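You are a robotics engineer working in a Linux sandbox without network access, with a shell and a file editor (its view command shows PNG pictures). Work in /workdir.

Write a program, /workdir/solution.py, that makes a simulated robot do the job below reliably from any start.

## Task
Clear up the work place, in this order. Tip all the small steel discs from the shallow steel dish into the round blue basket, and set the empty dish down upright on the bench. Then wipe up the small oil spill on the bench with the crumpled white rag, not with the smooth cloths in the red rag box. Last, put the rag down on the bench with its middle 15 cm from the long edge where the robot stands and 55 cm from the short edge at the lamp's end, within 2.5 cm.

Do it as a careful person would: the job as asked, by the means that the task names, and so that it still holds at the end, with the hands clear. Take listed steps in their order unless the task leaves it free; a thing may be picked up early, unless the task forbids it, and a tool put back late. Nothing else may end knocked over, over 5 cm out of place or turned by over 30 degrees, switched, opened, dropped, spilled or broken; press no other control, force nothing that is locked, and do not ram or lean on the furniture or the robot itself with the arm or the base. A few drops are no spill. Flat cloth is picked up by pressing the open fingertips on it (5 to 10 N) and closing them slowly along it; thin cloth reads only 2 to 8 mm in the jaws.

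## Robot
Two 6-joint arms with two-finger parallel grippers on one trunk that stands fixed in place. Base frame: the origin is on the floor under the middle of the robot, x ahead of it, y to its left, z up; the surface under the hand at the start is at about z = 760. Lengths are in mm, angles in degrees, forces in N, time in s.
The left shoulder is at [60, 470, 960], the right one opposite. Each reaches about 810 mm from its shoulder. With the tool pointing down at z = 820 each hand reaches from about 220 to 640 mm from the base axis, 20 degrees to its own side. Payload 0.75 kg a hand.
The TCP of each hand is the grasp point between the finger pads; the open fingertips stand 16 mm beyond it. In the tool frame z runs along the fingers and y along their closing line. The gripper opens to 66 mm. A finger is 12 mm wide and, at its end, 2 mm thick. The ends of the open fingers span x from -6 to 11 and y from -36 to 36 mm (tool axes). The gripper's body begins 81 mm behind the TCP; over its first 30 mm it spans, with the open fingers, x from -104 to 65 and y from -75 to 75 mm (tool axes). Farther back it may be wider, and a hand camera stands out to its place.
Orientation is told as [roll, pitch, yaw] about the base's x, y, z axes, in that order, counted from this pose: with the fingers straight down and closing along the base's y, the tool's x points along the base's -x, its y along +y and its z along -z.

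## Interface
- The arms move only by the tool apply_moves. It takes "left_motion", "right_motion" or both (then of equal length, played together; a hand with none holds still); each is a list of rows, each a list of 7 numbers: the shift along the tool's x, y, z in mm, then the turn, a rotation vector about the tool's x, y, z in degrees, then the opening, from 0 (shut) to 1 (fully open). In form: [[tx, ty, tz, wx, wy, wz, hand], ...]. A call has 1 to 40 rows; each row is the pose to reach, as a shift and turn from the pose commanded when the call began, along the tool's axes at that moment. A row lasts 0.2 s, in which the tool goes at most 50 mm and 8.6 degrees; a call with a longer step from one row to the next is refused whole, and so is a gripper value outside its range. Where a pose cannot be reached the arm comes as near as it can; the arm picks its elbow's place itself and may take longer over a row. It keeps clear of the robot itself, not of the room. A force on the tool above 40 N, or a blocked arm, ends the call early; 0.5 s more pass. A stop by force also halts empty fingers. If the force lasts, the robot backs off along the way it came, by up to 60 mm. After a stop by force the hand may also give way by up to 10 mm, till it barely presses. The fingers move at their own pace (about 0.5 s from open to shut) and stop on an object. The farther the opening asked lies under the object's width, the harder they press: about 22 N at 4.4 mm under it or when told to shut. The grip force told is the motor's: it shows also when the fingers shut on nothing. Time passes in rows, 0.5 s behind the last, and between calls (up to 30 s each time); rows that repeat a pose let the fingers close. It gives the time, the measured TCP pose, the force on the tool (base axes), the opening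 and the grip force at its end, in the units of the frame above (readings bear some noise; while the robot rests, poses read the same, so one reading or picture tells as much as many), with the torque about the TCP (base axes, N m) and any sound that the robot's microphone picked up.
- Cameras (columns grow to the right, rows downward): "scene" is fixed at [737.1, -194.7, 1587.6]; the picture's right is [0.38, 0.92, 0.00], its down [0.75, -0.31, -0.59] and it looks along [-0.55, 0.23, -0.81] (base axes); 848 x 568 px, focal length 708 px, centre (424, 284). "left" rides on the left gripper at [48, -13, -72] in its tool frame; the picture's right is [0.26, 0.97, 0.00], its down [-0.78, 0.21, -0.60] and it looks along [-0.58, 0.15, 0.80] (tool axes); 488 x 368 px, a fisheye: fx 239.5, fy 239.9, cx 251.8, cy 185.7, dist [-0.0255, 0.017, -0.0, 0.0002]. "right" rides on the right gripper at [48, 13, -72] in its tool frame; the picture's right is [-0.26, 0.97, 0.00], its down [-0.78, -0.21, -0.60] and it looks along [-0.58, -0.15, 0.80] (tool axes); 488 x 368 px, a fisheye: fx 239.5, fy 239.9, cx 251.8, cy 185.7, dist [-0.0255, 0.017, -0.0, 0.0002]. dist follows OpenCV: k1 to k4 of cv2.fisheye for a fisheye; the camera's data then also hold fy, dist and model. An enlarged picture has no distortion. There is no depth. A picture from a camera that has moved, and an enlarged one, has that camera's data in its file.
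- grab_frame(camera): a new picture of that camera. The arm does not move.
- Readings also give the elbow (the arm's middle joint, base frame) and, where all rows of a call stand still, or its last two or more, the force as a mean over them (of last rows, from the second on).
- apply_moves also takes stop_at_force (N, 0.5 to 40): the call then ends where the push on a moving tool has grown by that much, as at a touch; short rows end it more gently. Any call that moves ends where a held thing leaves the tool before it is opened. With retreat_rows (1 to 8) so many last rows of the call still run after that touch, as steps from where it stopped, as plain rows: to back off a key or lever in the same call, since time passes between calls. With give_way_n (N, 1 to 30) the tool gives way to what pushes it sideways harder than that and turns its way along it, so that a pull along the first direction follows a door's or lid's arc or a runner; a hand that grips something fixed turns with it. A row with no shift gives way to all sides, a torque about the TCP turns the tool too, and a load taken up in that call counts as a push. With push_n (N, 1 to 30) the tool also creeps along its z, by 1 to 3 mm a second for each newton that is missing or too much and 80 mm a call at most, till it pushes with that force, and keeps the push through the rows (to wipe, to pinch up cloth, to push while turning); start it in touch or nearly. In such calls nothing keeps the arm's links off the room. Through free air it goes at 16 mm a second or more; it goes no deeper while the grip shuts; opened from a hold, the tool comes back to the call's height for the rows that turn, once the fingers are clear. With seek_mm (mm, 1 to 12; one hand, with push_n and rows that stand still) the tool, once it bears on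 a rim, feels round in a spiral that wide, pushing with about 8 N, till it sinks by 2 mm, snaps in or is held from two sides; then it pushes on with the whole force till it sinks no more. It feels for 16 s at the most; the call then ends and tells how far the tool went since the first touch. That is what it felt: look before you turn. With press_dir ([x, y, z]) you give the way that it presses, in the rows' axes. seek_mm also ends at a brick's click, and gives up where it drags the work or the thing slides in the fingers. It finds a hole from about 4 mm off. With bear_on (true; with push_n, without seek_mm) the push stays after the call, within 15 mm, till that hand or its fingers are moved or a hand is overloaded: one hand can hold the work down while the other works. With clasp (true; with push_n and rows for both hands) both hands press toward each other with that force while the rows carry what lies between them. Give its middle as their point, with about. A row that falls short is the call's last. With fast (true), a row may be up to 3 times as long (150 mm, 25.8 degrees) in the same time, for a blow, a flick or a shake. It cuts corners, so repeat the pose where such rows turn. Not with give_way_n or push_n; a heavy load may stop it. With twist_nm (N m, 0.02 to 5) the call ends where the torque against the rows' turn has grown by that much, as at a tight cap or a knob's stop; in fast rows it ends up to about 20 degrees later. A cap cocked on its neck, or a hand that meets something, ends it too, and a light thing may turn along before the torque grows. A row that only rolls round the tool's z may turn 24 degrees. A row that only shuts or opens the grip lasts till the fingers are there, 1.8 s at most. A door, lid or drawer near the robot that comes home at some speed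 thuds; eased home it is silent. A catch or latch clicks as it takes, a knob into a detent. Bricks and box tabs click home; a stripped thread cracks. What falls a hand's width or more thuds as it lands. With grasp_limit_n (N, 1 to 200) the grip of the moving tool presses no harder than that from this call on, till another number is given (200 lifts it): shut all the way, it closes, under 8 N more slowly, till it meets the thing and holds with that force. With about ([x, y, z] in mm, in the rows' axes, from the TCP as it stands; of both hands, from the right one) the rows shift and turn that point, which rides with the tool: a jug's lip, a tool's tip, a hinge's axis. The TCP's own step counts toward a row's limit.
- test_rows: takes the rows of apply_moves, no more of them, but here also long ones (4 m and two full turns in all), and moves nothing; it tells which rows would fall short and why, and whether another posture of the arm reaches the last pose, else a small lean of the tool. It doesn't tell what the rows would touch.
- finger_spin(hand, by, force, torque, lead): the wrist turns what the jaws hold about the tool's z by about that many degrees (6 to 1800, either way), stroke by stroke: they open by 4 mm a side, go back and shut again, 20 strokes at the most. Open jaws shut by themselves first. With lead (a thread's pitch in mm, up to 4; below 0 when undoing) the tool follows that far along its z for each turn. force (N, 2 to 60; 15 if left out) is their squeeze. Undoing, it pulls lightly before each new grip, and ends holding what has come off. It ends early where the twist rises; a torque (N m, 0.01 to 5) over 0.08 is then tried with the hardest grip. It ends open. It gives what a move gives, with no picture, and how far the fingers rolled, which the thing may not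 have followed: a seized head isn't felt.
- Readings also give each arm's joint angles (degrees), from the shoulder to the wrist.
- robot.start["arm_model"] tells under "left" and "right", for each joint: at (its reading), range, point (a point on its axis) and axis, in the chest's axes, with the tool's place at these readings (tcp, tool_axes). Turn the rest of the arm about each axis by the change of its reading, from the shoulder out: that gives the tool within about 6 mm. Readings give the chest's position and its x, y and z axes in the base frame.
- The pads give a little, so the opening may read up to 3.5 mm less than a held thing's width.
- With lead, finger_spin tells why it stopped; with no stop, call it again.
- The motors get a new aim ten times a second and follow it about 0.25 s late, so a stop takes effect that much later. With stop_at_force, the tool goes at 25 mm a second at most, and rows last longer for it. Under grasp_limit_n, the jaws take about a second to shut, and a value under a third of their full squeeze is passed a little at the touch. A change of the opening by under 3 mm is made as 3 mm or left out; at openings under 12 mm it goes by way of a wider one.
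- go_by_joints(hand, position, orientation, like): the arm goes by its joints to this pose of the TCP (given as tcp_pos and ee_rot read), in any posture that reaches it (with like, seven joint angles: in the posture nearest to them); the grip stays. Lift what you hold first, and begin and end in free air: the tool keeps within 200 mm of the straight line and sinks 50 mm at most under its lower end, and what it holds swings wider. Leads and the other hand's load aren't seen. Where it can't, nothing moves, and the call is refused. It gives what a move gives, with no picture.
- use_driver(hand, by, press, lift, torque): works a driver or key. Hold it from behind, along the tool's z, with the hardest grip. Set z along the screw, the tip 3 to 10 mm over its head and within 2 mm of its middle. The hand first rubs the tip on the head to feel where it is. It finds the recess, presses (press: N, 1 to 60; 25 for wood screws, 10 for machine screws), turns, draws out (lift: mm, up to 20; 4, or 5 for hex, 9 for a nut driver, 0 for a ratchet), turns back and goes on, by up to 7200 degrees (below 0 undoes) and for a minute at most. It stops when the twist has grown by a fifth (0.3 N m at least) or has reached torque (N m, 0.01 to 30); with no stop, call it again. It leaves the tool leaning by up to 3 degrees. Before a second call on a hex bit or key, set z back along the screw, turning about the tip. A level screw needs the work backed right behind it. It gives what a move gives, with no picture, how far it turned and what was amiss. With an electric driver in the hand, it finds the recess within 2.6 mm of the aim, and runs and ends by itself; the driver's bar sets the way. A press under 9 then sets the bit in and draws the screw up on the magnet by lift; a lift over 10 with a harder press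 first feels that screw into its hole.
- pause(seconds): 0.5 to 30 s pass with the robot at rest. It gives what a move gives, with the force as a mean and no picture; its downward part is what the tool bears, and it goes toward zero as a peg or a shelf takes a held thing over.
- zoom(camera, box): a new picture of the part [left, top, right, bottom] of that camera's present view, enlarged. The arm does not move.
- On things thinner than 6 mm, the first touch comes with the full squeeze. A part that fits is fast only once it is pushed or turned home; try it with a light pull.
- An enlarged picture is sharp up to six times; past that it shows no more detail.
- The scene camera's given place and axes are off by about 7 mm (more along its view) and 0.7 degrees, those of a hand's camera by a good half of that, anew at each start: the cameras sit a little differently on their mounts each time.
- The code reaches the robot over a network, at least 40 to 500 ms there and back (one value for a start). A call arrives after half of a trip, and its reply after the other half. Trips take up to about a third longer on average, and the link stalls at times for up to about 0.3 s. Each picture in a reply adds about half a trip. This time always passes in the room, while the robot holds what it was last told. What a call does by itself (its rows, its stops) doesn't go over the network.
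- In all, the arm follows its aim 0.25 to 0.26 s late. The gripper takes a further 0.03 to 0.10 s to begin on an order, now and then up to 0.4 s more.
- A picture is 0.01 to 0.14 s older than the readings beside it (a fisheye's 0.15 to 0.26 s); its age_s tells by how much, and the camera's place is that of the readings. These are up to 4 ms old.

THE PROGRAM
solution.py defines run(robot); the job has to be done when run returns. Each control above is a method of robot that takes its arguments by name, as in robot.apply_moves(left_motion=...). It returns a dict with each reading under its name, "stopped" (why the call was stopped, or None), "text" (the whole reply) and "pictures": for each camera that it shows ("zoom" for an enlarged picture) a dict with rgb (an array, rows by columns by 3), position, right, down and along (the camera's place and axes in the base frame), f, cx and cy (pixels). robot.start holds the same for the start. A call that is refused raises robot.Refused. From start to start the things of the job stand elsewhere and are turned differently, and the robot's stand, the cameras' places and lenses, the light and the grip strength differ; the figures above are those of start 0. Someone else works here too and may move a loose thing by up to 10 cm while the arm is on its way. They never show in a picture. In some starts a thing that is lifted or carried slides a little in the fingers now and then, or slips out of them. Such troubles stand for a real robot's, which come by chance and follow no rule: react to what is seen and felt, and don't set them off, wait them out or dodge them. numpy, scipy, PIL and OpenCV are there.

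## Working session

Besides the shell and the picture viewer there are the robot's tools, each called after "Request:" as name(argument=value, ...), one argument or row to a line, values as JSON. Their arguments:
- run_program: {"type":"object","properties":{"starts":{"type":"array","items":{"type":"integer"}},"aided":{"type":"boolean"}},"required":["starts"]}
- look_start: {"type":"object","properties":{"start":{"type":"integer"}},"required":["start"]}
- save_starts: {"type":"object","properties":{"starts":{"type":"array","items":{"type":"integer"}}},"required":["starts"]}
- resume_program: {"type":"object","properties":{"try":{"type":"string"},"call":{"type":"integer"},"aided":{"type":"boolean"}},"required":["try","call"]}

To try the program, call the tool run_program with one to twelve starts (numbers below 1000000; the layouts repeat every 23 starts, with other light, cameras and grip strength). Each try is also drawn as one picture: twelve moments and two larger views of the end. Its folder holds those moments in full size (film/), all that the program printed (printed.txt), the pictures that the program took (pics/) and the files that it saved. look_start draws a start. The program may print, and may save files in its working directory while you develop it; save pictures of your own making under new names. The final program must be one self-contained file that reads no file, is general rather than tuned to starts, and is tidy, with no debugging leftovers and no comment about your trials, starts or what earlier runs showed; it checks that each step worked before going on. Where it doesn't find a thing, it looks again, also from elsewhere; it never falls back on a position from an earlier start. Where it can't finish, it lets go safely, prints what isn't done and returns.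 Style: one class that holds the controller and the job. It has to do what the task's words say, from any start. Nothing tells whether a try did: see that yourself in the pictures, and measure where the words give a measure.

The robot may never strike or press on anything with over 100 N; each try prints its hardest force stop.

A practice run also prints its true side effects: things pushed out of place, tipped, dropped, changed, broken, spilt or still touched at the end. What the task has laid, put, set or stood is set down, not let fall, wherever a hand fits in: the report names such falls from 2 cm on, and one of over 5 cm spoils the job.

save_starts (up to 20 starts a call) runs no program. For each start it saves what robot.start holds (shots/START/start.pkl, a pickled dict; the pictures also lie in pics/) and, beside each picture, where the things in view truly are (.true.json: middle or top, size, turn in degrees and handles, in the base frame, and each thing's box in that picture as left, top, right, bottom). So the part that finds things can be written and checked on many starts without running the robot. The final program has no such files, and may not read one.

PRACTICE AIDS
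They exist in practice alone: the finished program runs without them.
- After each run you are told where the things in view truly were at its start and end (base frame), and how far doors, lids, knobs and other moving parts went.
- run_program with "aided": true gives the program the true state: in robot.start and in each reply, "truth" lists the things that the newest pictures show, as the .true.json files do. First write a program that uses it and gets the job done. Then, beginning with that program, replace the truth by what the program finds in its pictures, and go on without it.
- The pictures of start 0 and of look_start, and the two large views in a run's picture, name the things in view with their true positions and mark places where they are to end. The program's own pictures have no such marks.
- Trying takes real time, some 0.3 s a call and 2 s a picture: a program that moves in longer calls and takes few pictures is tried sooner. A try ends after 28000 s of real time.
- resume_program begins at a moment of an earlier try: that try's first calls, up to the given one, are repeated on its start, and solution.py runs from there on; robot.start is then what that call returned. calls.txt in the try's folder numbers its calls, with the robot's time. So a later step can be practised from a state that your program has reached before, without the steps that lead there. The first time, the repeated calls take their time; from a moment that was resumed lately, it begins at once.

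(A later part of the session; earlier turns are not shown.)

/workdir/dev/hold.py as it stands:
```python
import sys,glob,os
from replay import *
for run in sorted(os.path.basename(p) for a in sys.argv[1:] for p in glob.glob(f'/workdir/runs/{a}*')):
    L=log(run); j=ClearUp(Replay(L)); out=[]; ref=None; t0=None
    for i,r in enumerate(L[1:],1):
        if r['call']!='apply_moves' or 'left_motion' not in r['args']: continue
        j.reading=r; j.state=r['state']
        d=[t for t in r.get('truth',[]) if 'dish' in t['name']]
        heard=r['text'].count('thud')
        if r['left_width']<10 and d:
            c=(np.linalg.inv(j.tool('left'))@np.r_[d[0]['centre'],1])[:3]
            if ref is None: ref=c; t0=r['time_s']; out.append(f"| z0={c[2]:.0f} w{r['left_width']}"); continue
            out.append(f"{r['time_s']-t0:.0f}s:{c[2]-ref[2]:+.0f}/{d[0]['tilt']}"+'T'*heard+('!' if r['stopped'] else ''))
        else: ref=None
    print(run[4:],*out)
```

Request:
run_program(
  starts=[7,11,8,14,15,16,17,18,19,20,21,22],
  aided=true,
)

```text
start 7: the program ran to its end; ended at 122 s after 65 calls; force stops 0; side effects: none; picture: runs/014_start7/film.png
truly, at the start (base frame, mm): steel sample dish middle [265.0, 200.0, 772.0], turned 116.0 degrees; blue basket middle [445.0, 40.0, 793.0], turned -90.0 degrees; sample disc middle [260.0, 211.0, 765.0], turned -147.0 degrees; sample disc middle [258.0, 190.0, 765.0], turned -147.0 degrees; sample disc middle [277.0, 199.0, 765.0], turned 178.0 degrees; sample disc middle [250.0, 229.0, 765.0], turned 151.0 degrees; sample disc middle [233.0, 207.0, 765.0], turned 123.0 degrees; sample disc middle [240.0, 179.0, 765.0], turned 162.0 degrees; sample disc middle [265.0, 167.0, 765.0], turned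 165.0 degrees; sample disc middle [291.0, 180.0, 765.0], turned 122.0 degrees; sample disc middle [297.0, 208.0, 765.0], turned 122.0 degrees; sample disc middle [279.0, 230.0, 765.0], turned -124.0 degrees; white rag middle [313.0, -197.0, 768.0], its own corners [[227.0, -219.0, 760.0], [349.0, -282.0, 760.0], [387.0, -168.0, 764.0], [282.0, -105.0, 760.0]], 76% lying open; dimmer dial middle [557.0, 136.0, 797.0], turned to 0.0 degrees (shut 0.0, open 270.0); small red box middle [594.0, -72.0, 798.0], turned -98.0 degrees; passed disc middle [451.0, -310.0, 770.0], turned -61.0 degrees
truly, at the end (base frame, mm): steel sample dish middle [424.0, 424.0, 772.0], turned 114.0 degrees; blue basket middle [445.0, 40.0, 793.0], turned -90.0 degrees; sample disc middle [429.0, 51.0, 766.0], turned -71.0 degrees; sample disc middle [466.0, 71.0, 768.0], turned 142.0 degrees; sample disc middle [449.0, 71.0, 766.0], turned 116.0 degrees; sample disc middle [469.0, 59.0, 767.0], turned 126.0 degrees; sample disc middle [471.0, 39.0, 765.0], turned -68.0 degrees; sample disc middle [447.0, 49.0, 767.0], turned 66.0 degrees; sample disc middle [423.0, 55.0, 767.0], turned 134.0 degrees; sample disc middle [443.0, 49.0, 765.0], turned -178.0 degrees; sample disc middle [437.0, 70.0, 766.0], turned 78.0 degrees; white rag middle [313.0, -197.0, 768.0], its own corners [[227.0, -219.0, 760.0], [349.0, -282.0, 760.0], [387.0, -168.0, 764.0], [282.0, -105.0, 760.0]], 76% lying open; steel disc middle [317.0, -377.0, 764.0], turned -14.0 degrees; steel disc middle [336.0, -377.0, 764.0], turned 27.0 degrees; steel disc middle [320.0, -369.0, 761.0], turned -67.0 degrees; steel disc middle [313.0, -390.0, 763.0], turned -11.0 degrees
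truly, parts that move: dimmer dial turns from 0 (shut) to 270 (open) degrees: 0 at the start, 0 to 0 on the way, 0 at the end
MISHAP empty_dish stopped in row 8 (left hand): the held thing left the tool; the commanded pose is now the measured one
strays []
strays []
strays []
 real 457 s

start 11: the program ran to its end; ended at 75 s after 47 calls; force stops 0; side effects: none; picture: runs/014_start11/film.png
truly, at the start (base frame, mm): steel sample dish middle [275.0, 154.0, 772.0], turned -166.0 degrees; blue basket middle [445.0, 40.0, 793.0], turned -90.0 degrees; sample disc middle [263.0, 151.0, 765.0], turned -69.0 degrees; sample disc middle [284.0, 145.0, 765.0], turned -69.0 degrees; sample disc middle [278.0, 166.0, 765.0], turned -104.0 degrees; sample disc middle [243.0, 146.0, 765.0], turned -131.0 degrees; sample disc middle [262.0, 124.0, 765.0], turned -159.0 degrees; sample disc middle [290.0, 125.0, 765.0], turned -119.0 degrees; sample disc middle [307.0, 148.0, 765.0], turned -116.0 degrees; sample disc middle [300.0, 175.0, 765.0], turned -160.0 degrees; sample disc middle [274.0, 187.0, 765.0], turned -160.0 degrees; sample disc middle [249.0, 174.0, 765.0], turned -46.0 degrees; green bench top top [635.0, -650.0, 760.0], turned -90.0 degrees; white rag middle [313.0, -197.0, 768.0], its own corners [[227.0, -219.0, 760.0], [349.0, -282.0, 760.0], [387.0, -168.0, 764.0], [282.0, -105.0, 760.0]], 76% lying open; dimmer dial middle [557.0, 136.0, 797.0], turned to 0.0 degrees (shut 0.0, open 270.0); lamp dimmer middle [582.0, 244.0, 794.0], turned -4.0 degrees
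truly, at the end (base frame, mm): steel sample dish middle [419.0, 430.0, 772.0], turned -178.0 degrees; blue basket middle [445.0, 40.0, 793.0], turned -90.0 degrees; sample disc middle [481.0, 38.0, 767.0], turned -127.0 degrees; sample disc middle [488.0, 60.0, 772.0], turned -8.0 degrees; sample disc middle [449.0, 73.0, 765.0], turned -63.0 degrees; sample disc middle [466.0, 53.0, 766.0], turned 54.0 degrees; sample disc middle [462.0, 32.0, 766.0], turned -76.0 degrees; sample disc middle [470.0, 73.0, 768.0], turned -77.0 degrees; sample disc middle [460.0, 50.0, 765.0], turned 34.0 degrees; sample disc middle [447.0, 71.0, 766.0], turned 160.0 degrees; sample disc middle [439.0, 73.0, 768.0], turned 8.0 degrees; sample disc middle [454.0, 70.0, 768.0], turned -34.0 degrees; white rag middle [313.0, -197.0, 768.0], its own corners [[227.0, -219.0, 760.0], [349.0, -282.0, 760.0], [387.0, -168.0, 764.0], [282.0, -105.0, 760.0]], 76% lying open; steel disc middle [317.0, -377.0, 764.0], turned -14.0 degrees; steel disc middle [320.0, -369.0, 761.0], turned -67.0 degrees; steel disc middle [336.0, -377.0, 764.0], turned 27.0 degrees
truly, parts that move: dimmer dial turns from 0 (shut) to 270 (open) degrees: 0 at the start, 0 to 0 on the way, 0 at the end
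strays []
strays []
 real 308 s

start 8: the program ran to its end; ended at 81 s after 50 calls; force stops 0; side effects: none; picture: runs/014_start8/film.png
truly, at the start (base frame, mm): steel sample dish middle [286.0, 165.0, 772.0], turned 83.0 degrees; blue basket middle [445.0, 40.0, 793.0], turned -90.0 degrees; sample disc middle [287.0, 177.0, 765.0], turned 180.0 degrees; sample disc middle [275.0, 160.0, 765.0], turned -180.0 degrees; sample disc middle [296.0, 158.0, 765.0], turned 145.0 degrees; sample disc middle [290.0, 197.0, 765.0], turned 117.0 degrees; sample disc middle [263.0, 188.0, 765.0], turned 90.0 degrees; sample disc middle [254.0, 162.0, 765.0], turned 129.0 degrees; sample disc middle [268.0, 137.0, 765.0], turned 132.0 degrees; sample disc middle [297.0, 134.0, 765.0], turned 89.0 degrees; sample disc middle [317.0, 154.0, 765.0], turned 89.0 degrees; sample disc middle [314.0, 182.0, 765.0], turned -157.0 degrees; white rag middle [313.0, -197.0, 768.0], its own corners [[227.0, -219.0, 760.0], [348.0, -282.0, 760.0], [387.0, -169.0, 764.0], [282.0, -105.0, 760.0]], 76% lying open; passed disc middle [450.0, -310.0, 770.0], turned -61.0 degrees; passed disc middle [429.0, -329.0, 769.0], turned 62.0 degrees; small red box middle [594.0, -72.0, 798.0], turned -98.0 degrees
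truly, at the end (base frame, mm): steel sample dish middle [419.0, 431.0, 772.0], turned 76.0 degrees; blue basket middle [445.0, 40.0, 793.0], turned -90.0 degrees; sample disc middle [438.0, 63.0, 767.0], turned 2.0 degrees; sample disc middle [461.0, 32.0, 765.0], turned -62.0 degrees; sample disc middle [453.0, 60.0, 766.0], turned 41.0 degrees; sample disc middle [470.0, 71.0, 768.0], turned 114.0 degrees; sample disc middle [477.0, 53.0, 765.0], turned -135.0 degrees; sample disc middle [460.0, 24.0, 767.0], turned 175.0 degrees; sample disc middle [466.0, 13.0, 766.0], turned 127.0 degrees; sample disc middle [439.0, 53.0, 765.0], turned 28.0 degrees; sample disc middle [447.0, 45.0, 767.0], turned -102.0 degrees; sample disc middle [422.0, 66.0, 766.0], turned -126.0 degrees; white rag middle [313.0, -197.0, 768.0], its own corners [[227.0, -219.0, 760.0], [348.0, -282.0, 760.0], [387.0, -169.0, 764.0], [282.0, -105.0, 760.0]], 76% lying open; steel disc middle [316.0, -377.0, 764.0], turned -14.0 degrees; steel disc middle [336.0, -377.0, 764.0], turned 27.0 degrees; steel disc middle [320.0, -369.0, 761.0], turned -67.0 degrees
truly, parts that move: dimmer dial turns from 0 (shut) to 270 (open) degrees: 0 at the start, 0 to 0 on the way, 0 at the end
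strays []
strays []
 real 298 s

start 14: the program ran to its end; ended at 88 s after 47 calls; force stops 0; side effects: none; picture: runs/014_start14/film.png
truly, at the start (base frame, mm): steel sample dish middle [338.0, 279.0, 772.0], turned -119.0 degrees; blue basket middle [445.0, 90.0, 793.0], turned -90.0 degrees; sample disc middle [332.0, 268.0, 765.0], turned -22.0 degrees; sample disc middle [350.0, 279.0, 765.0], turned -22.0 degrees; sample disc middle [332.0, 289.0, 765.0], turned -57.0 degrees; sample disc middle [322.0, 250.0, 765.0], turned -85.0 degrees; sample disc middle [350.0, 249.0, 765.0], turned -112.0 degrees; sample disc middle [369.0, 270.0, 765.0], turned -73.0 degrees; sample disc middle [365.0, 298.0, 765.0], turned -70.0 degrees; sample disc middle [340.0, 312.0, 765.0], turned -113.0 degrees; sample disc middle [314.0, 301.0, 765.0], turned -113.0 degrees; sample disc middle [306.0, 274.0, 765.0], turned 1.0 degrees; white rag middle [313.0, -147.0, 768.0], its own corners [[227.0, -169.0, 760.0], [349.0, -232.0, 760.0], [387.0, -118.0, 764.0], [282.0, -55.0, 760.0]], 76% lying open; dimmer dial middle [557.0, 186.0, 797.0], turned to 0.0 degrees (shut 0.0, open 270.0); small red box middle [594.0, -22.0, 798.0], turned -98.0 degrees; green basket middle [468.0, -293.0, 793.0], turned -78.0 degrees
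truly, at the end (base frame, mm): steel sample dish middle [413.0, 484.0, 772.0], turned -127.0 degrees; blue basket middle [445.0, 90.0, 793.0], turned -90.0 degrees; sample disc middle [480.0, 98.0, 767.0], turned 155.0 degrees; sample disc middle [474.0, 119.0, 768.0], turned 147.0 degrees; sample disc middle [459.0, 106.0, 765.0], turned -172.0 degrees; sample disc middle [471.0, 73.0, 765.0], turned 6.0 degrees; sample disc middle [457.0, 99.0, 767.0], turned -83.0 degrees; sample disc middle [456.0, 112.0, 767.0], turned -93.0 degrees; sample disc middle [437.0, 119.0, 766.0], turned 80.0 degrees; sample disc middle [434.0, 118.0, 765.0], turned -135.0 degrees; sample disc middle [473.0, 85.0, 767.0], turned -24.0 degrees; sample disc middle [456.0, 131.0, 769.0], turned 97.0 degrees; green bench top top [635.0, -600.0, 760.0], turned -90.0 degrees; white rag middle [313.0, -147.0, 768.0], its own corners [[227.0, -169.0, 760.0], [349.0, -232.0, 760.0], [387.0, -118.0, 764.0], [282.0, -55.0, 760.0]], 76% lying open; steel disc middle [317.0, -327.0, 764.0], turned -14.0 degrees; steel disc middle [313.0, -340.0, 763.0], turned -11.0 degrees
truly, parts that move: dimmer dial turns from 0 (shut) to 270 (open) degrees: 0 at the start, 0 to 0 on the way, 0 at the end
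strays []
strays []
 real 300 s

start 15: the program ran to its end; ended at 78 s after 47 calls; force stops 0; side effects: none; picture: runs/014_start15/film.png
truly, at the start (base frame, mm): steel sample dish middle [421.0, 211.0, 772.0], turned -91.0 degrees; blue basket middle [495.0, 40.0, 793.0], turned -90.0 degrees; sample disc middle [421.0, 199.0, 765.0], turned 6.0 degrees; sample disc middle [432.0, 217.0, 765.0], turned 6.0 degrees; sample disc middle [411.0, 217.0, 765.0], turned -29.0 degrees; sample disc middle [420.0, 178.0, 765.0], turned -57.0 degrees; sample disc middle [446.0, 190.0, 765.0], turned -85.0 degrees; sample disc middle [453.0, 218.0, 765.0], turned -45.0 degrees; sample disc middle [436.0, 240.0, 765.0], turned -42.0 degrees; sample disc middle [407.0, 240.0, 765.0], turned -86.0 degrees; sample disc middle [389.0, 219.0, 765.0], turned -85.0 degrees; sample disc middle [395.0, 191.0, 765.0], turned 29.0 degrees; green bench top top [685.0, -650.0, 760.0], turned -90.0 degrees; white rag middle [363.0, -197.0, 768.0], its own corners [[277.0, -219.0, 760.0], [398.0, -282.0, 760.0], [437.0, -169.0, 764.0], [332.0, -105.0, 760.0]], 76% lying open; steel disc middle [370.0, -369.0, 761.0], turned -67.0 degrees; steel disc middle [366.0, -377.0, 764.0], turned -14.0 degrees
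truly, at the end (base frame, mm): steel sample dish middle [465.0, 431.0, 772.0], turned -101.0 degrees; blue basket middle [495.0, 40.0, 793.0], turned -90.0 degrees; sample disc middle [511.0, 40.0, 765.0], turned 126.0 degrees; sample disc middle [516.0, 79.0, 770.0], turned 136.0 degrees; sample disc middle [518.0, 43.0, 769.0], turned 98.0 degrees; sample disc middle [484.0, 64.0, 765.0], turned 6.0 degrees; sample disc middle [499.0, 77.0, 767.0], turned -47.0 degrees; sample disc middle [511.0, 61.0, 768.0], turned 173.0 degrees; sample disc middle [532.0, 51.0, 767.0], turned 6.0 degrees; sample disc middle [523.0, 23.0, 765.0], turned -116.0 degrees; green bench top top [685.0, -650.0, 760.0], turned -90.0 degrees; white rag middle [363.0, -197.0, 768.0], its own corners [[277.0, -219.0, 760.0], [398.0, -282.0, 760.0], [437.0, -169.0, 764.0], [332.0, -105.0, 760.0]], 76% lying open; steel disc middle [366.0, -377.0, 764.0], turned -14.0 degrees; steel disc middle [353.0, -384.0, 761.0], turned -59.0 degrees; steel disc middle [345.0, -401.0, 763.0], turned -57.0 degrees; steel disc middle [363.0, -390.0, 763.0], turned -11.0 degrees
truly, parts that move: dimmer dial turns from 0 (shut) to 270 (open) degrees: 0 at the start, 0 to 0 on the way, 0 at the end
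strays []
strays []
 real 280 s

start 16: the program ran to its end; ended at 72 s after 47 calls; force stops 0; side effects: none; picture: runs/014_start16/film.png
truly, at the start (base frame, mm): steel sample dish middle [271.0, 137.0, 772.0], turned 175.0 degrees; blue basket middle [445.0, 40.0, 793.0], turned -90.0 degrees; sample disc middle [259.0, 138.0, 765.0], turned -88.0 degrees; sample disc middle [276.0, 126.0, 765.0], turned -88.0 degrees; sample disc middle [278.0, 147.0, 765.0], turned -123.0 degrees; sample disc middle [238.0, 140.0, 765.0], turned -150.0 degrees; sample disc middle [249.0, 113.0, 765.0], turned -178.0 degrees; sample disc middle [276.0, 105.0, 765.0], turned -139.0 degrees; sample disc middle [299.0, 120.0, 765.0], turned -136.0 degrees; sample disc middle [301.0, 149.0, 765.0], turned -179.0 degrees; sample disc middle [281.0, 168.0, 765.0], turned -179.0 degrees; sample disc middle [253.0, 164.0, 765.0], turned -65.0 degrees; white rag middle [313.0, -197.0, 768.0], its own corners [[227.0, -219.0, 760.0], [348.0, -282.0, 760.0], [387.0, -169.0, 764.0], [282.0, -105.0, 760.0]], 76% lying open; dimmer dial middle [557.0, 136.0, 797.0], turned to 0.0 degrees (shut 0.0, open 270.0); small red box middle [594.0, -72.0, 798.0], turned -98.0 degrees; passed disc middle [450.0, -310.0, 770.0], turned -61.0 degrees
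truly, at the end (base frame, mm): steel sample dish middle [424.0, 433.0, 772.0], turned 175.0 degrees; blue basket middle [445.0, 40.0, 793.0], turned -90.0 degrees; sample disc middle [464.0, 50.0, 766.0], turned -85.0 degrees; sample disc middle [470.0, 65.0, 767.0], turned 109.0 degrees; sample disc middle [471.0, 21.0, 765.0], turned 145.0 degrees; sample disc middle [462.0, 42.0, 767.0], turned -40.0 degrees; sample disc middle [441.0, 57.0, 767.0], turned 2.0 degrees; sample disc middle [446.0, 60.0, 766.0], turned -38.0 degrees; sample disc middle [468.0, 19.0, 766.0], turned 65.0 degrees; sample disc middle [444.0, 74.0, 765.0], turned -99.0 degrees; sample disc middle [463.0, 71.0, 769.0], turned -135.0 degrees; white rag middle [313.0, -197.0, 768.0], its own corners [[227.0, -219.0, 760.0], [348.0, -282.0, 760.0], [387.0, -169.0, 764.0], [282.0, -105.0, 760.0]], 76% lying open; steel disc middle [316.0, -377.0, 764.0], turned -14.0 degrees; steel disc middle [336.0, -377.0, 764.0], turned 27.0 degrees; steel disc middle [320.0, -369.0, 761.0], turned -67.0 degrees; steel disc middle [313.0, -390.0, 763.0], turned -11.0 degrees
truly, parts that move: dimmer dial turns from 0 (shut) to 270 (open) degrees: 0 at the start, 0 to 0 on the way, 0 at the end
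strays []
strays []
 real 285 s

start 17: the program ran to its end; ended at 78 s after 47 calls; force stops 0; side effects: none; picture: runs/014_start17/film.png
truly, at the start (base frame, mm): steel sample dish middle [273.0, 157.0, 772.0], turned -131.0 degrees; blue basket middle [445.0, 40.0, 793.0], turned -90.0 degrees; sample disc middle [265.0, 148.0, 765.0], turned -34.0 degrees; sample disc middle [285.0, 155.0, 765.0], turned -34.0 degrees; sample disc middle [269.0, 168.0, 765.0], turned -69.0 degrees; sample disc middle [252.0, 132.0, 765.0], turned -97.0 degrees; sample disc middle [279.0, 125.0, 765.0], turned -124.0 degrees; sample disc middle [302.0, 142.0, 765.0], turned -85.0 degrees; sample disc middle [303.0, 170.0, 765.0], turned -82.0 degrees; sample disc middle [282.0, 188.0, 765.0], turned -125.0 degrees; sample disc middle [254.0, 183.0, 765.0], turned -125.0 degrees; sample disc middle [241.0, 158.0, 765.0], turned -11.0 degrees; white rag middle [313.0, -197.0, 768.0], its own corners [[227.0, -219.0, 760.0], [348.0, -282.0, 760.0], [387.0, -169.0, 764.0], [282.0, -105.0, 760.0]], 76% lying open; dimmer dial middle [557.0, 136.0, 797.0], turned to 0.0 degrees (shut 0.0, open 270.0); lamp dimmer middle [582.0, 244.0, 794.0], turned -5.0 degrees; small red box middle [594.0, -72.0, 798.0], turned -98.0 degrees
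truly, at the end (base frame, mm): steel sample dish middle [420.0, 436.0, 772.0], turned -132.0 degrees; blue basket middle [445.0, 40.0, 793.0], turned -90.0 degrees; sample disc middle [472.0, 63.0, 765.0], turned 150.0 degrees; sample disc middle [453.0, 74.0, 767.0], turned 6.0 degrees; sample disc middle [435.0, 32.0, 765.0], turned 149.0 degrees; sample disc middle [464.0, 45.0, 765.0], turned -146.0 degrees; sample disc middle [460.0, 67.0, 766.0], turned -35.0 degrees; sample disc middle [434.0, 67.0, 766.0], turned -59.0 degrees; sample disc middle [429.0, 59.0, 765.0], turned -1.0 degrees; sample disc middle [432.0, 85.0, 771.0], turned -68.0 degrees; sample disc middle [471.0, 80.0, 772.0], turned 4.0 degrees; sample disc middle [459.0, 56.0, 768.0], turned -80.0 degrees; white rag middle [313.0, -197.0, 768.0], its own corners [[227.0, -219.0, 760.0], [348.0, -282.0, 760.0], [387.0, -169.0, 764.0], [282.0, -105.0, 760.0]], 76% lying open; steel disc middle [316.0, -377.0, 764.0], turned -14.0 degrees; steel disc middle [320.0, -369.0, 761.0], turned -67.0 degrees; steel disc middle [336.0, -377.0, 764.0], turned 27.0 degrees
truly, parts that move: dimmer dial turns from 0 (shut) to 270 (open) degrees: 0 at the start, 0 to 0 on the way, 0 at the end
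strays []
strays []
 real 291 s

start 18: the program ran to its end; ended at 86 s after 49 calls; force stops 0; side effects: none; picture: runs/014_start18/film.png
truly, at the start (base frame, mm): steel sample dish middle [429.0, 225.0, 772.0], turned -105.0 degrees; blue basket middle [545.0, 40.0, 793.0], turned -90.0 degrees; sample disc middle [426.0, 213.0, 765.0], turned -9.0 degrees; sample disc middle [441.0, 228.0, 765.0], turned -8.0 degrees; sample disc middle [420.0, 234.0, 765.0], turned -43.0 degrees; sample disc middle [420.0, 193.0, 765.0], turned -71.0 degrees; sample disc middle [448.0, 199.0, 765.0], turned -99.0 degrees; sample disc middle [462.0, 224.0, 765.0], turned -59.0 degrees; sample disc middle [450.0, 250.0, 765.0], turned -56.0 degrees; sample disc middle [423.0, 257.0, 765.0], turned -100.0 degrees; sample disc middle [400.0, 240.0, 765.0], turned -99.0 degrees; sample disc middle [399.0, 212.0, 765.0], turned 15.0 degrees; green bench top top [735.0, -650.0, 760.0], turned -90.0 degrees; white rag middle [413.0, -197.0, 768.0], its own corners [[327.0, -219.0, 760.0], [449.0, -282.0, 760.0], [487.0, -168.0, 764.0], [382.0, -105.0, 760.0]], 76% lying open; dimmer dial middle [657.0, 136.0, 797.0], turned to 0.0 degrees (shut 0.0, open 270.0)
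truly, at the end (base frame, mm): steel sample dish middle [515.0, 434.0, 772.0], turned -112.0 degrees; blue basket middle [545.0, 40.0, 793.0], turned -90.0 degrees; sample disc middle [555.0, 70.0, 769.0], turned 2.0 degrees; sample disc middle [545.0, 79.0, 767.0], turned -176.0 degrees; sample disc middle [553.0, 72.0, 768.0], turned 63.0 degrees; sample disc middle [565.0, 48.0, 765.0], turned 75.0 degrees; sample disc middle [545.0, 50.0, 765.0], turned 53.0 degrees; sample disc middle [578.0, 51.0, 768.0], turned 14.0 degrees; sample disc middle [543.0, 70.0, 767.0], turned -18.0 degrees; sample disc middle [528.0, 68.0, 765.0], turned -100.0 degrees; sample disc middle [571.0, 67.0, 768.0], turned 165.0 degrees; sample disc middle [579.0, 49.0, 766.0], turned 81.0 degrees; green bench top top [735.0, -650.0, 760.0], turned -90.0 degrees; white rag middle [413.0, -197.0, 768.0], its own corners [[327.0, -219.0, 760.0], [449.0, -282.0, 760.0], [487.0, -168.0, 764.0], [382.0, -105.0, 760.0]], 76% lying open; steel disc middle [395.0, -401.0, 763.0], turned -57.0 degrees; steel disc middle [403.0, -384.0, 761.0], turned -59.0 degrees
truly, parts that move: dimmer dial turns from 0 (shut) to 270 (open) degrees: 0 at the start, 0 to 0 on the way, 0 at the end
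strays []
strays []
 real 324 s

start 19: the program ran to its end; ended at 77 s after 47 calls; force stops 0; side effects: none; picture: runs/014_start19/film.png
truly, at the start (base frame, mm): steel sample dish middle [297.0, 133.0, 772.0], turned -2.0 degrees; blue basket middle [495.0, 90.0, 793.0], turned -90.0 degrees; sample disc middle [309.0, 133.0, 765.0], turned 95.0 degrees; sample disc middle [291.0, 144.0, 765.0], turned 95.0 degrees; sample disc middle [291.0, 123.0, 765.0], turned 60.0 degrees; sample disc middle [330.0, 132.0, 765.0], turned 32.0 degrees; sample disc middle [318.0, 158.0, 765.0], turned 5.0 degrees; sample disc middle [291.0, 165.0, 765.0], turned 44.0 degrees; sample disc middle [268.0, 148.0, 765.0], turned 47.0 degrees; sample disc middle [267.0, 120.0, 765.0], turned 4.0 degrees; sample disc middle [289.0, 101.0, 765.0], turned 4.0 degrees; sample disc middle [316.0, 107.0, 765.0], turned 118.0 degrees; white rag middle [363.0, -147.0, 768.0], its own corners [[277.0, -169.0, 760.0], [399.0, -232.0, 760.0], [437.0, -118.0, 764.0], [332.0, -55.0, 760.0]], 76% lying open; steel disc middle [370.0, -319.0, 761.0], turned -67.0 degrees; passed disc middle [501.0, -260.0, 770.0], turned -61.0 degrees; steel disc middle [396.0, -314.0, 761.0], turned -9.0 degrees
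truly, at the end (base frame, mm): steel sample dish middle [471.0, 483.0, 772.0], turned 57.0 degrees; blue basket middle [495.0, 90.0, 793.0], turned -90.0 degrees; sample disc middle [502.0, 130.0, 768.0], turned 106.0 degrees; sample disc middle [489.0, 89.0, 766.0], turned -157.0 degrees; sample disc middle [523.0, 120.0, 768.0], turned -90.0 degrees; sample disc middle [477.0, 113.0, 765.0], turned -146.0 degrees; sample disc middle [523.0, 114.0, 769.0], turned -46.0 degrees; sample disc middle [499.0, 111.0, 765.0], turned 150.0 degrees; sample disc middle [526.0, 73.0, 765.0], turned -48.0 degrees; sample disc middle [529.0, 98.0, 765.0], turned -102.0 degrees; sample disc middle [500.0, 79.0, 765.0], turned 145.0 degrees; sample disc middle [483.0, 90.0, 765.0], turned 25.0 degrees; green bench top top [685.0, -600.0, 760.0], turned -90.0 degrees; white rag middle [363.0, -147.0, 768.0], its own corners [[277.0, -169.0, 760.0], [399.0, -232.0, 760.0], [437.0, -118.0, 764.0], [332.0, -55.0, 760.0]], 76% lying open; steel disc middle [345.0, -351.0, 763.0], turned -57.0 degrees; steel disc middle [353.0, -334.0, 761.0], turned -59.0 degrees
truly, parts that move: dimmer dial turns from 0 (shut) to 270 (open) degrees: 0 at the start, 0 to 0 on the way, 0 at the end
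strays []
strays []
 real 303 s

start 20: the program ran to its end; ended at 85 s after 47 calls; force stops 0; side effects: none; picture: runs/014_start20/film.png
truly, at the start (base frame, mm): steel sample dish middle [249.0, 193.0, 772.0], turned 162.0 degrees; blue basket middle [445.0, 90.0, 793.0], turned -90.0 degrees; sample disc middle [237.0, 197.0, 765.0], turned -101.0 degrees; sample disc middle [252.0, 181.0, 765.0], turned -101.0 degrees; sample disc middle [258.0, 201.0, 765.0], turned -136.0 degrees; sample disc middle [218.0, 203.0, 765.0], turned -164.0 degrees; sample disc middle [222.0, 175.0, 765.0], turned 168.0 degrees; sample disc middle [246.0, 160.0, 765.0], turned -152.0 degrees; sample disc middle [273.0, 170.0, 765.0], turned -149.0 degrees; sample disc middle [281.0, 197.0, 765.0], turned 167.0 degrees; sample disc middle [266.0, 221.0, 765.0], turned 168.0 degrees; sample disc middle [238.0, 223.0, 765.0], turned -78.0 degrees; green bench top top [635.0, -600.0, 760.0], turned -90.0 degrees; white rag middle [313.0, -147.0, 768.0], its own corners [[227.0, -169.0, 760.0], [348.0, -232.0, 760.0], [387.0, -119.0, 764.0], [282.0, -55.0, 760.0]], 76% lying open; dimmer dial middle [557.0, 186.0, 797.0], turned to 0.0 degrees (shut 0.0, open 270.0); lamp dimmer middle [582.0, 294.0, 794.0], turned -5.0 degrees
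truly, at the end (base frame, mm): steel sample dish middle [430.0, 471.0, 772.0], turned 166.0 degrees; blue basket middle [445.0, 90.0, 793.0], turned -90.0 degrees; sample disc middle [471.0, 105.0, 765.0], turned -164.0 degrees; sample disc middle [460.0, 123.0, 767.0], turned 56.0 degrees; sample disc middle [439.0, 125.0, 767.0], turned 51.0 degrees; sample disc middle [453.0, 87.0, 766.0], turned -48.0 degrees; sample disc middle [441.0, 92.0, 766.0], turned 33.0 degrees; sample disc middle [444.0, 99.0, 769.0], turned -13.0 degrees; sample disc middle [449.0, 107.0, 767.0], turned 42.0 degrees; sample disc middle [473.0, 72.0, 765.0], turned -102.0 degrees; sample disc middle [421.0, 116.0, 766.0], turned -83.0 degrees; sample disc middle [431.0, 99.0, 765.0], turned 58.0 degrees; white rag middle [313.0, -147.0, 768.0], its own corners [[227.0, -169.0, 760.0], [348.0, -232.0, 760.0], [387.0, -119.0, 764.0], [282.0, -55.0, 760.0]], 76% lying open; steel disc middle [316.0, -327.0, 764.0], turned -14.0 degrees; steel disc middle [313.0, -340.0, 763.0], turned -11.0 degrees; steel disc middle [316.0, -363.0, 764.0], turned -7.0 degrees
truly, parts that move: dimmer dial turns from 0 (shut) to 270 (open) degrees: 0 at the start, 0 to 0 on the way, 0 at the end
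strays []
strays []
 real 338 s

start 21: the program ran to its end; ended at 68 s after 47 calls; force stops 0; side effects: none; picture: runs/014_start21/film.png
truly, at the start (base frame, mm): steel sample dish middle [340.0, 271.0, 772.0], turned 62.0 degrees; blue basket middle [445.0, 90.0, 793.0], turned -90.0 degrees; sample disc middle [346.0, 282.0, 765.0], turned 159.0 degrees; sample disc middle [328.0, 270.0, 765.0], turned 159.0 degrees; sample disc middle [347.0, 261.0, 765.0], turned 124.0 degrees; sample disc middle [355.0, 300.0, 765.0], turned 97.0 degrees; sample disc middle [327.0, 301.0, 765.0], turned 69.0 degrees; sample disc middle [309.0, 279.0, 765.0], turned 108.0 degrees; sample disc middle [314.0, 252.0, 765.0], turned 111.0 degrees; sample disc middle [339.0, 238.0, 765.0], turned 68.0 degrees; sample disc middle [365.0, 250.0, 765.0], turned 68.0 degrees; sample disc middle [372.0, 277.0, 765.0], turned -178.0 degrees; green bench top top [635.0, -600.0, 760.0], turned -90.0 degrees; white rag middle [313.0, -147.0, 768.0], its own corners [[227.0, -169.0, 760.0], [348.0, -232.0, 760.0], [387.0, -119.0, 764.0], [282.0, -55.0, 760.0]], 76% lying open; small red box middle [594.0, -22.0, 798.0], turned -98.0 degrees; large red box middle [599.0, -5.0, 795.0], turned -98.0 degrees
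truly, at the end (base frame, mm): steel sample dish middle [414.0, 490.0, 772.0], turned 53.0 degrees; blue basket middle [445.0, 90.0, 793.0], turned -90.0 degrees; sample disc middle [447.0, 124.0, 766.0], turned 94.0 degrees; sample disc middle [484.0, 99.0, 768.0], turned -17.0 degrees; sample disc middle [438.0, 122.0, 767.0], turned 59.0 degrees; sample disc middle [462.0, 120.0, 766.0], turned 67.0 degrees; sample disc middle [481.0, 88.0, 768.0], turned -144.0 degrees; sample disc middle [461.0, 110.0, 768.0], turned -134.0 degrees; sample disc middle [462.0, 83.0, 774.0], turned 144.0 degrees; sample disc middle [457.0, 98.0, 766.0], turned 144.0 degrees; sample disc middle [440.0, 107.0, 765.0], turned 69.0 degrees; green bench top top [635.0, -600.0, 760.0], turned -90.0 degrees; white rag middle [313.0, -147.0, 768.0], its own corners [[227.0, -169.0, 760.0], [348.0, -232.0, 760.0], [387.0, -119.0, 764.0], [282.0, -55.0, 760.0]], 76% lying open; steel disc middle [316.0, -327.0, 764.0], turned -14.0 degrees; steel disc middle [313.0, -340.0, 763.0], turned -11.0 degrees; steel disc middle [316.0, -363.0, 764.0], turned -7.0 degrees
truly, parts that move: dimmer dial turns from 0 (shut) to 270 (open) degrees: 0 at the start, 0 to 0 on the way, 0 at the end
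strays []
strays []
 real 300 s

start 22: the program ran to its end; ended at 68 s after 47 calls; force stops 0; side effects: none; picture: runs/014_start22/film.png
truly, at the start (base frame, mm): steel sample dish middle [336.0, 215.0, 772.0], turned 100.0 degrees; blue basket middle [445.0, 40.0, 793.0], turned -90.0 degrees; sample disc middle [334.0, 227.0, 765.0], turned -163.0 degrees; sample disc middle [327.0, 207.0, 765.0], turned -163.0 degrees; sample disc middle [347.0, 211.0, 765.0], turned 162.0 degrees; sample disc middle [330.0, 247.0, 765.0], turned 135.0 degrees; sample disc middle [307.0, 230.0, 765.0], turned 107.0 degrees; sample disc middle [306.0, 202.0, 765.0], turned 146.0 degrees; sample disc middle [327.0, 184.0, 765.0], turned 149.0 degrees; sample disc middle [355.0, 189.0, 765.0], turned 106.0 degrees; sample disc middle [369.0, 214.0, 765.0], turned 106.0 degrees; sample disc middle [357.0, 239.0, 765.0], turned -140.0 degrees; green bench top top [635.0, -650.0, 760.0], turned -90.0 degrees; white rag middle [313.0, -197.0, 768.0], its own corners [[227.0, -219.0, 760.0], [348.0, -282.0, 760.0], [387.0, -169.0, 764.0], [282.0, -105.0, 760.0]], 76% lying open; dimmer dial middle [557.0, 136.0, 797.0], turned to 0.0 degrees (shut 0.0, open 270.0); lamp dimmer middle [582.0, 244.0, 794.0], turned -5.0 degrees
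truly, at the end (base frame, mm): steel sample dish middle [417.0, 441.0, 772.0], turned 106.0 degrees; blue basket middle [445.0, 40.0, 793.0], turned -90.0 degrees; sample disc middle [447.0, 69.0, 766.0], turned 56.0 degrees; sample disc middle [471.0, 59.0, 769.0], turned 56.0 degrees; sample disc middle [427.0, 67.0, 765.0], turned -16.0 degrees; sample disc middle [414.0, 49.0, 765.0], turned 137.0 degrees; sample disc middle [480.0, 40.0, 766.0], turned 179.0 degrees; sample disc middle [468.0, 44.0, 765.0], turned 166.0 degrees; sample disc middle [442.0, 50.0, 765.0], turned 177.0 degrees; sample disc middle [460.0, 70.0, 768.0], turned 77.0 degrees; white rag middle [313.0, -197.0, 768.0], its own corners [[227.0, -219.0, 760.0], [348.0, -282.0, 760.0], [387.0, -169.0, 764.0], [282.0, -105.0, 760.0]], 76% lying open; steel disc middle [316.0, -377.0, 764.0], turned -14.0 degrees; steel disc middle [336.0, -377.0, 764.0], turned 27.0 degrees; steel disc middle [320.0, -369.0, 761.0], turned -67.0 degrees; steel disc middle [313.0, -390.0, 763.0], turned -11.0 degrees; steel disc middle [346.0, -364.0, 761.0], turned -9.0 degrees
truly, parts that move: dimmer dial turns from 0 (shut) to 270 (open) degrees: 0 at the start, 0 to 0 on the way, 0 at the end
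strays []
strays []
 real 287 s
```

```bash
cd /workdir/dev; python3 hold.py 014
```

```text
start11 | z0=31 w3.2 6s:-1/37 10s:-2/112TT 16s:+2/8 20s:+2/8 22s:+1/8
start14 | z0=31 w2.1 5s:-3/40 10s:-7/116TT 16s:-0/4 19s:-0/4 21s:-0/4
start15 | z0=32 w2.0 5s:-2/40 10s:-5/115TTTT 16s:+0/4 19s:+1/4 20s:-0/4
start16 | z0=28 w2.4 6s:-1/42 9s:-4/118TT 16s:-1/2 20s:-0/3 21s:-1/3
start17 | z0=33 w1.9 6s:-2/41 10s:-5/117TT 17s:+0/3 20s:-1/3 22s:-1/4
start18 | z0=31 w1.9 5s:+1/40 10s:-7/116TTT 16s:-1/3 19s:-2/3 21s:-2/3
start19 | z0=29 w1.9 6s:+6/39 10s:-0/115T 16s:+5/4 20s:+5/3 22s:+5/3
start20 | z0=32 w1.9 6s:+1/41 11s:-2/114TTT 18s:+8/9 22s:+2/15 24s:+2/15
start21 | z0=28 w1.9 5s:-1/40 9s:-3/116TTT 14s:-0/4 17s:-0/4 19s:-0/4
start22 | z0=27 w2.3 5s:-1/40 9s:-8/116TT 15s:+0/5 18s:+1/5 19s:+1/5
start7 | z0=31 w1.8 3s:+66/0! | z0=32 w1.8 5s:-1/42 10s:-4/118TT 17s:+4/3 20s:+5/5 22s:+5/4
start8 | z0=31 w1.8 6s:+6/39 10s:+6/115TT 17s:+6/5 20s:+5/5 22s:+5/5
```

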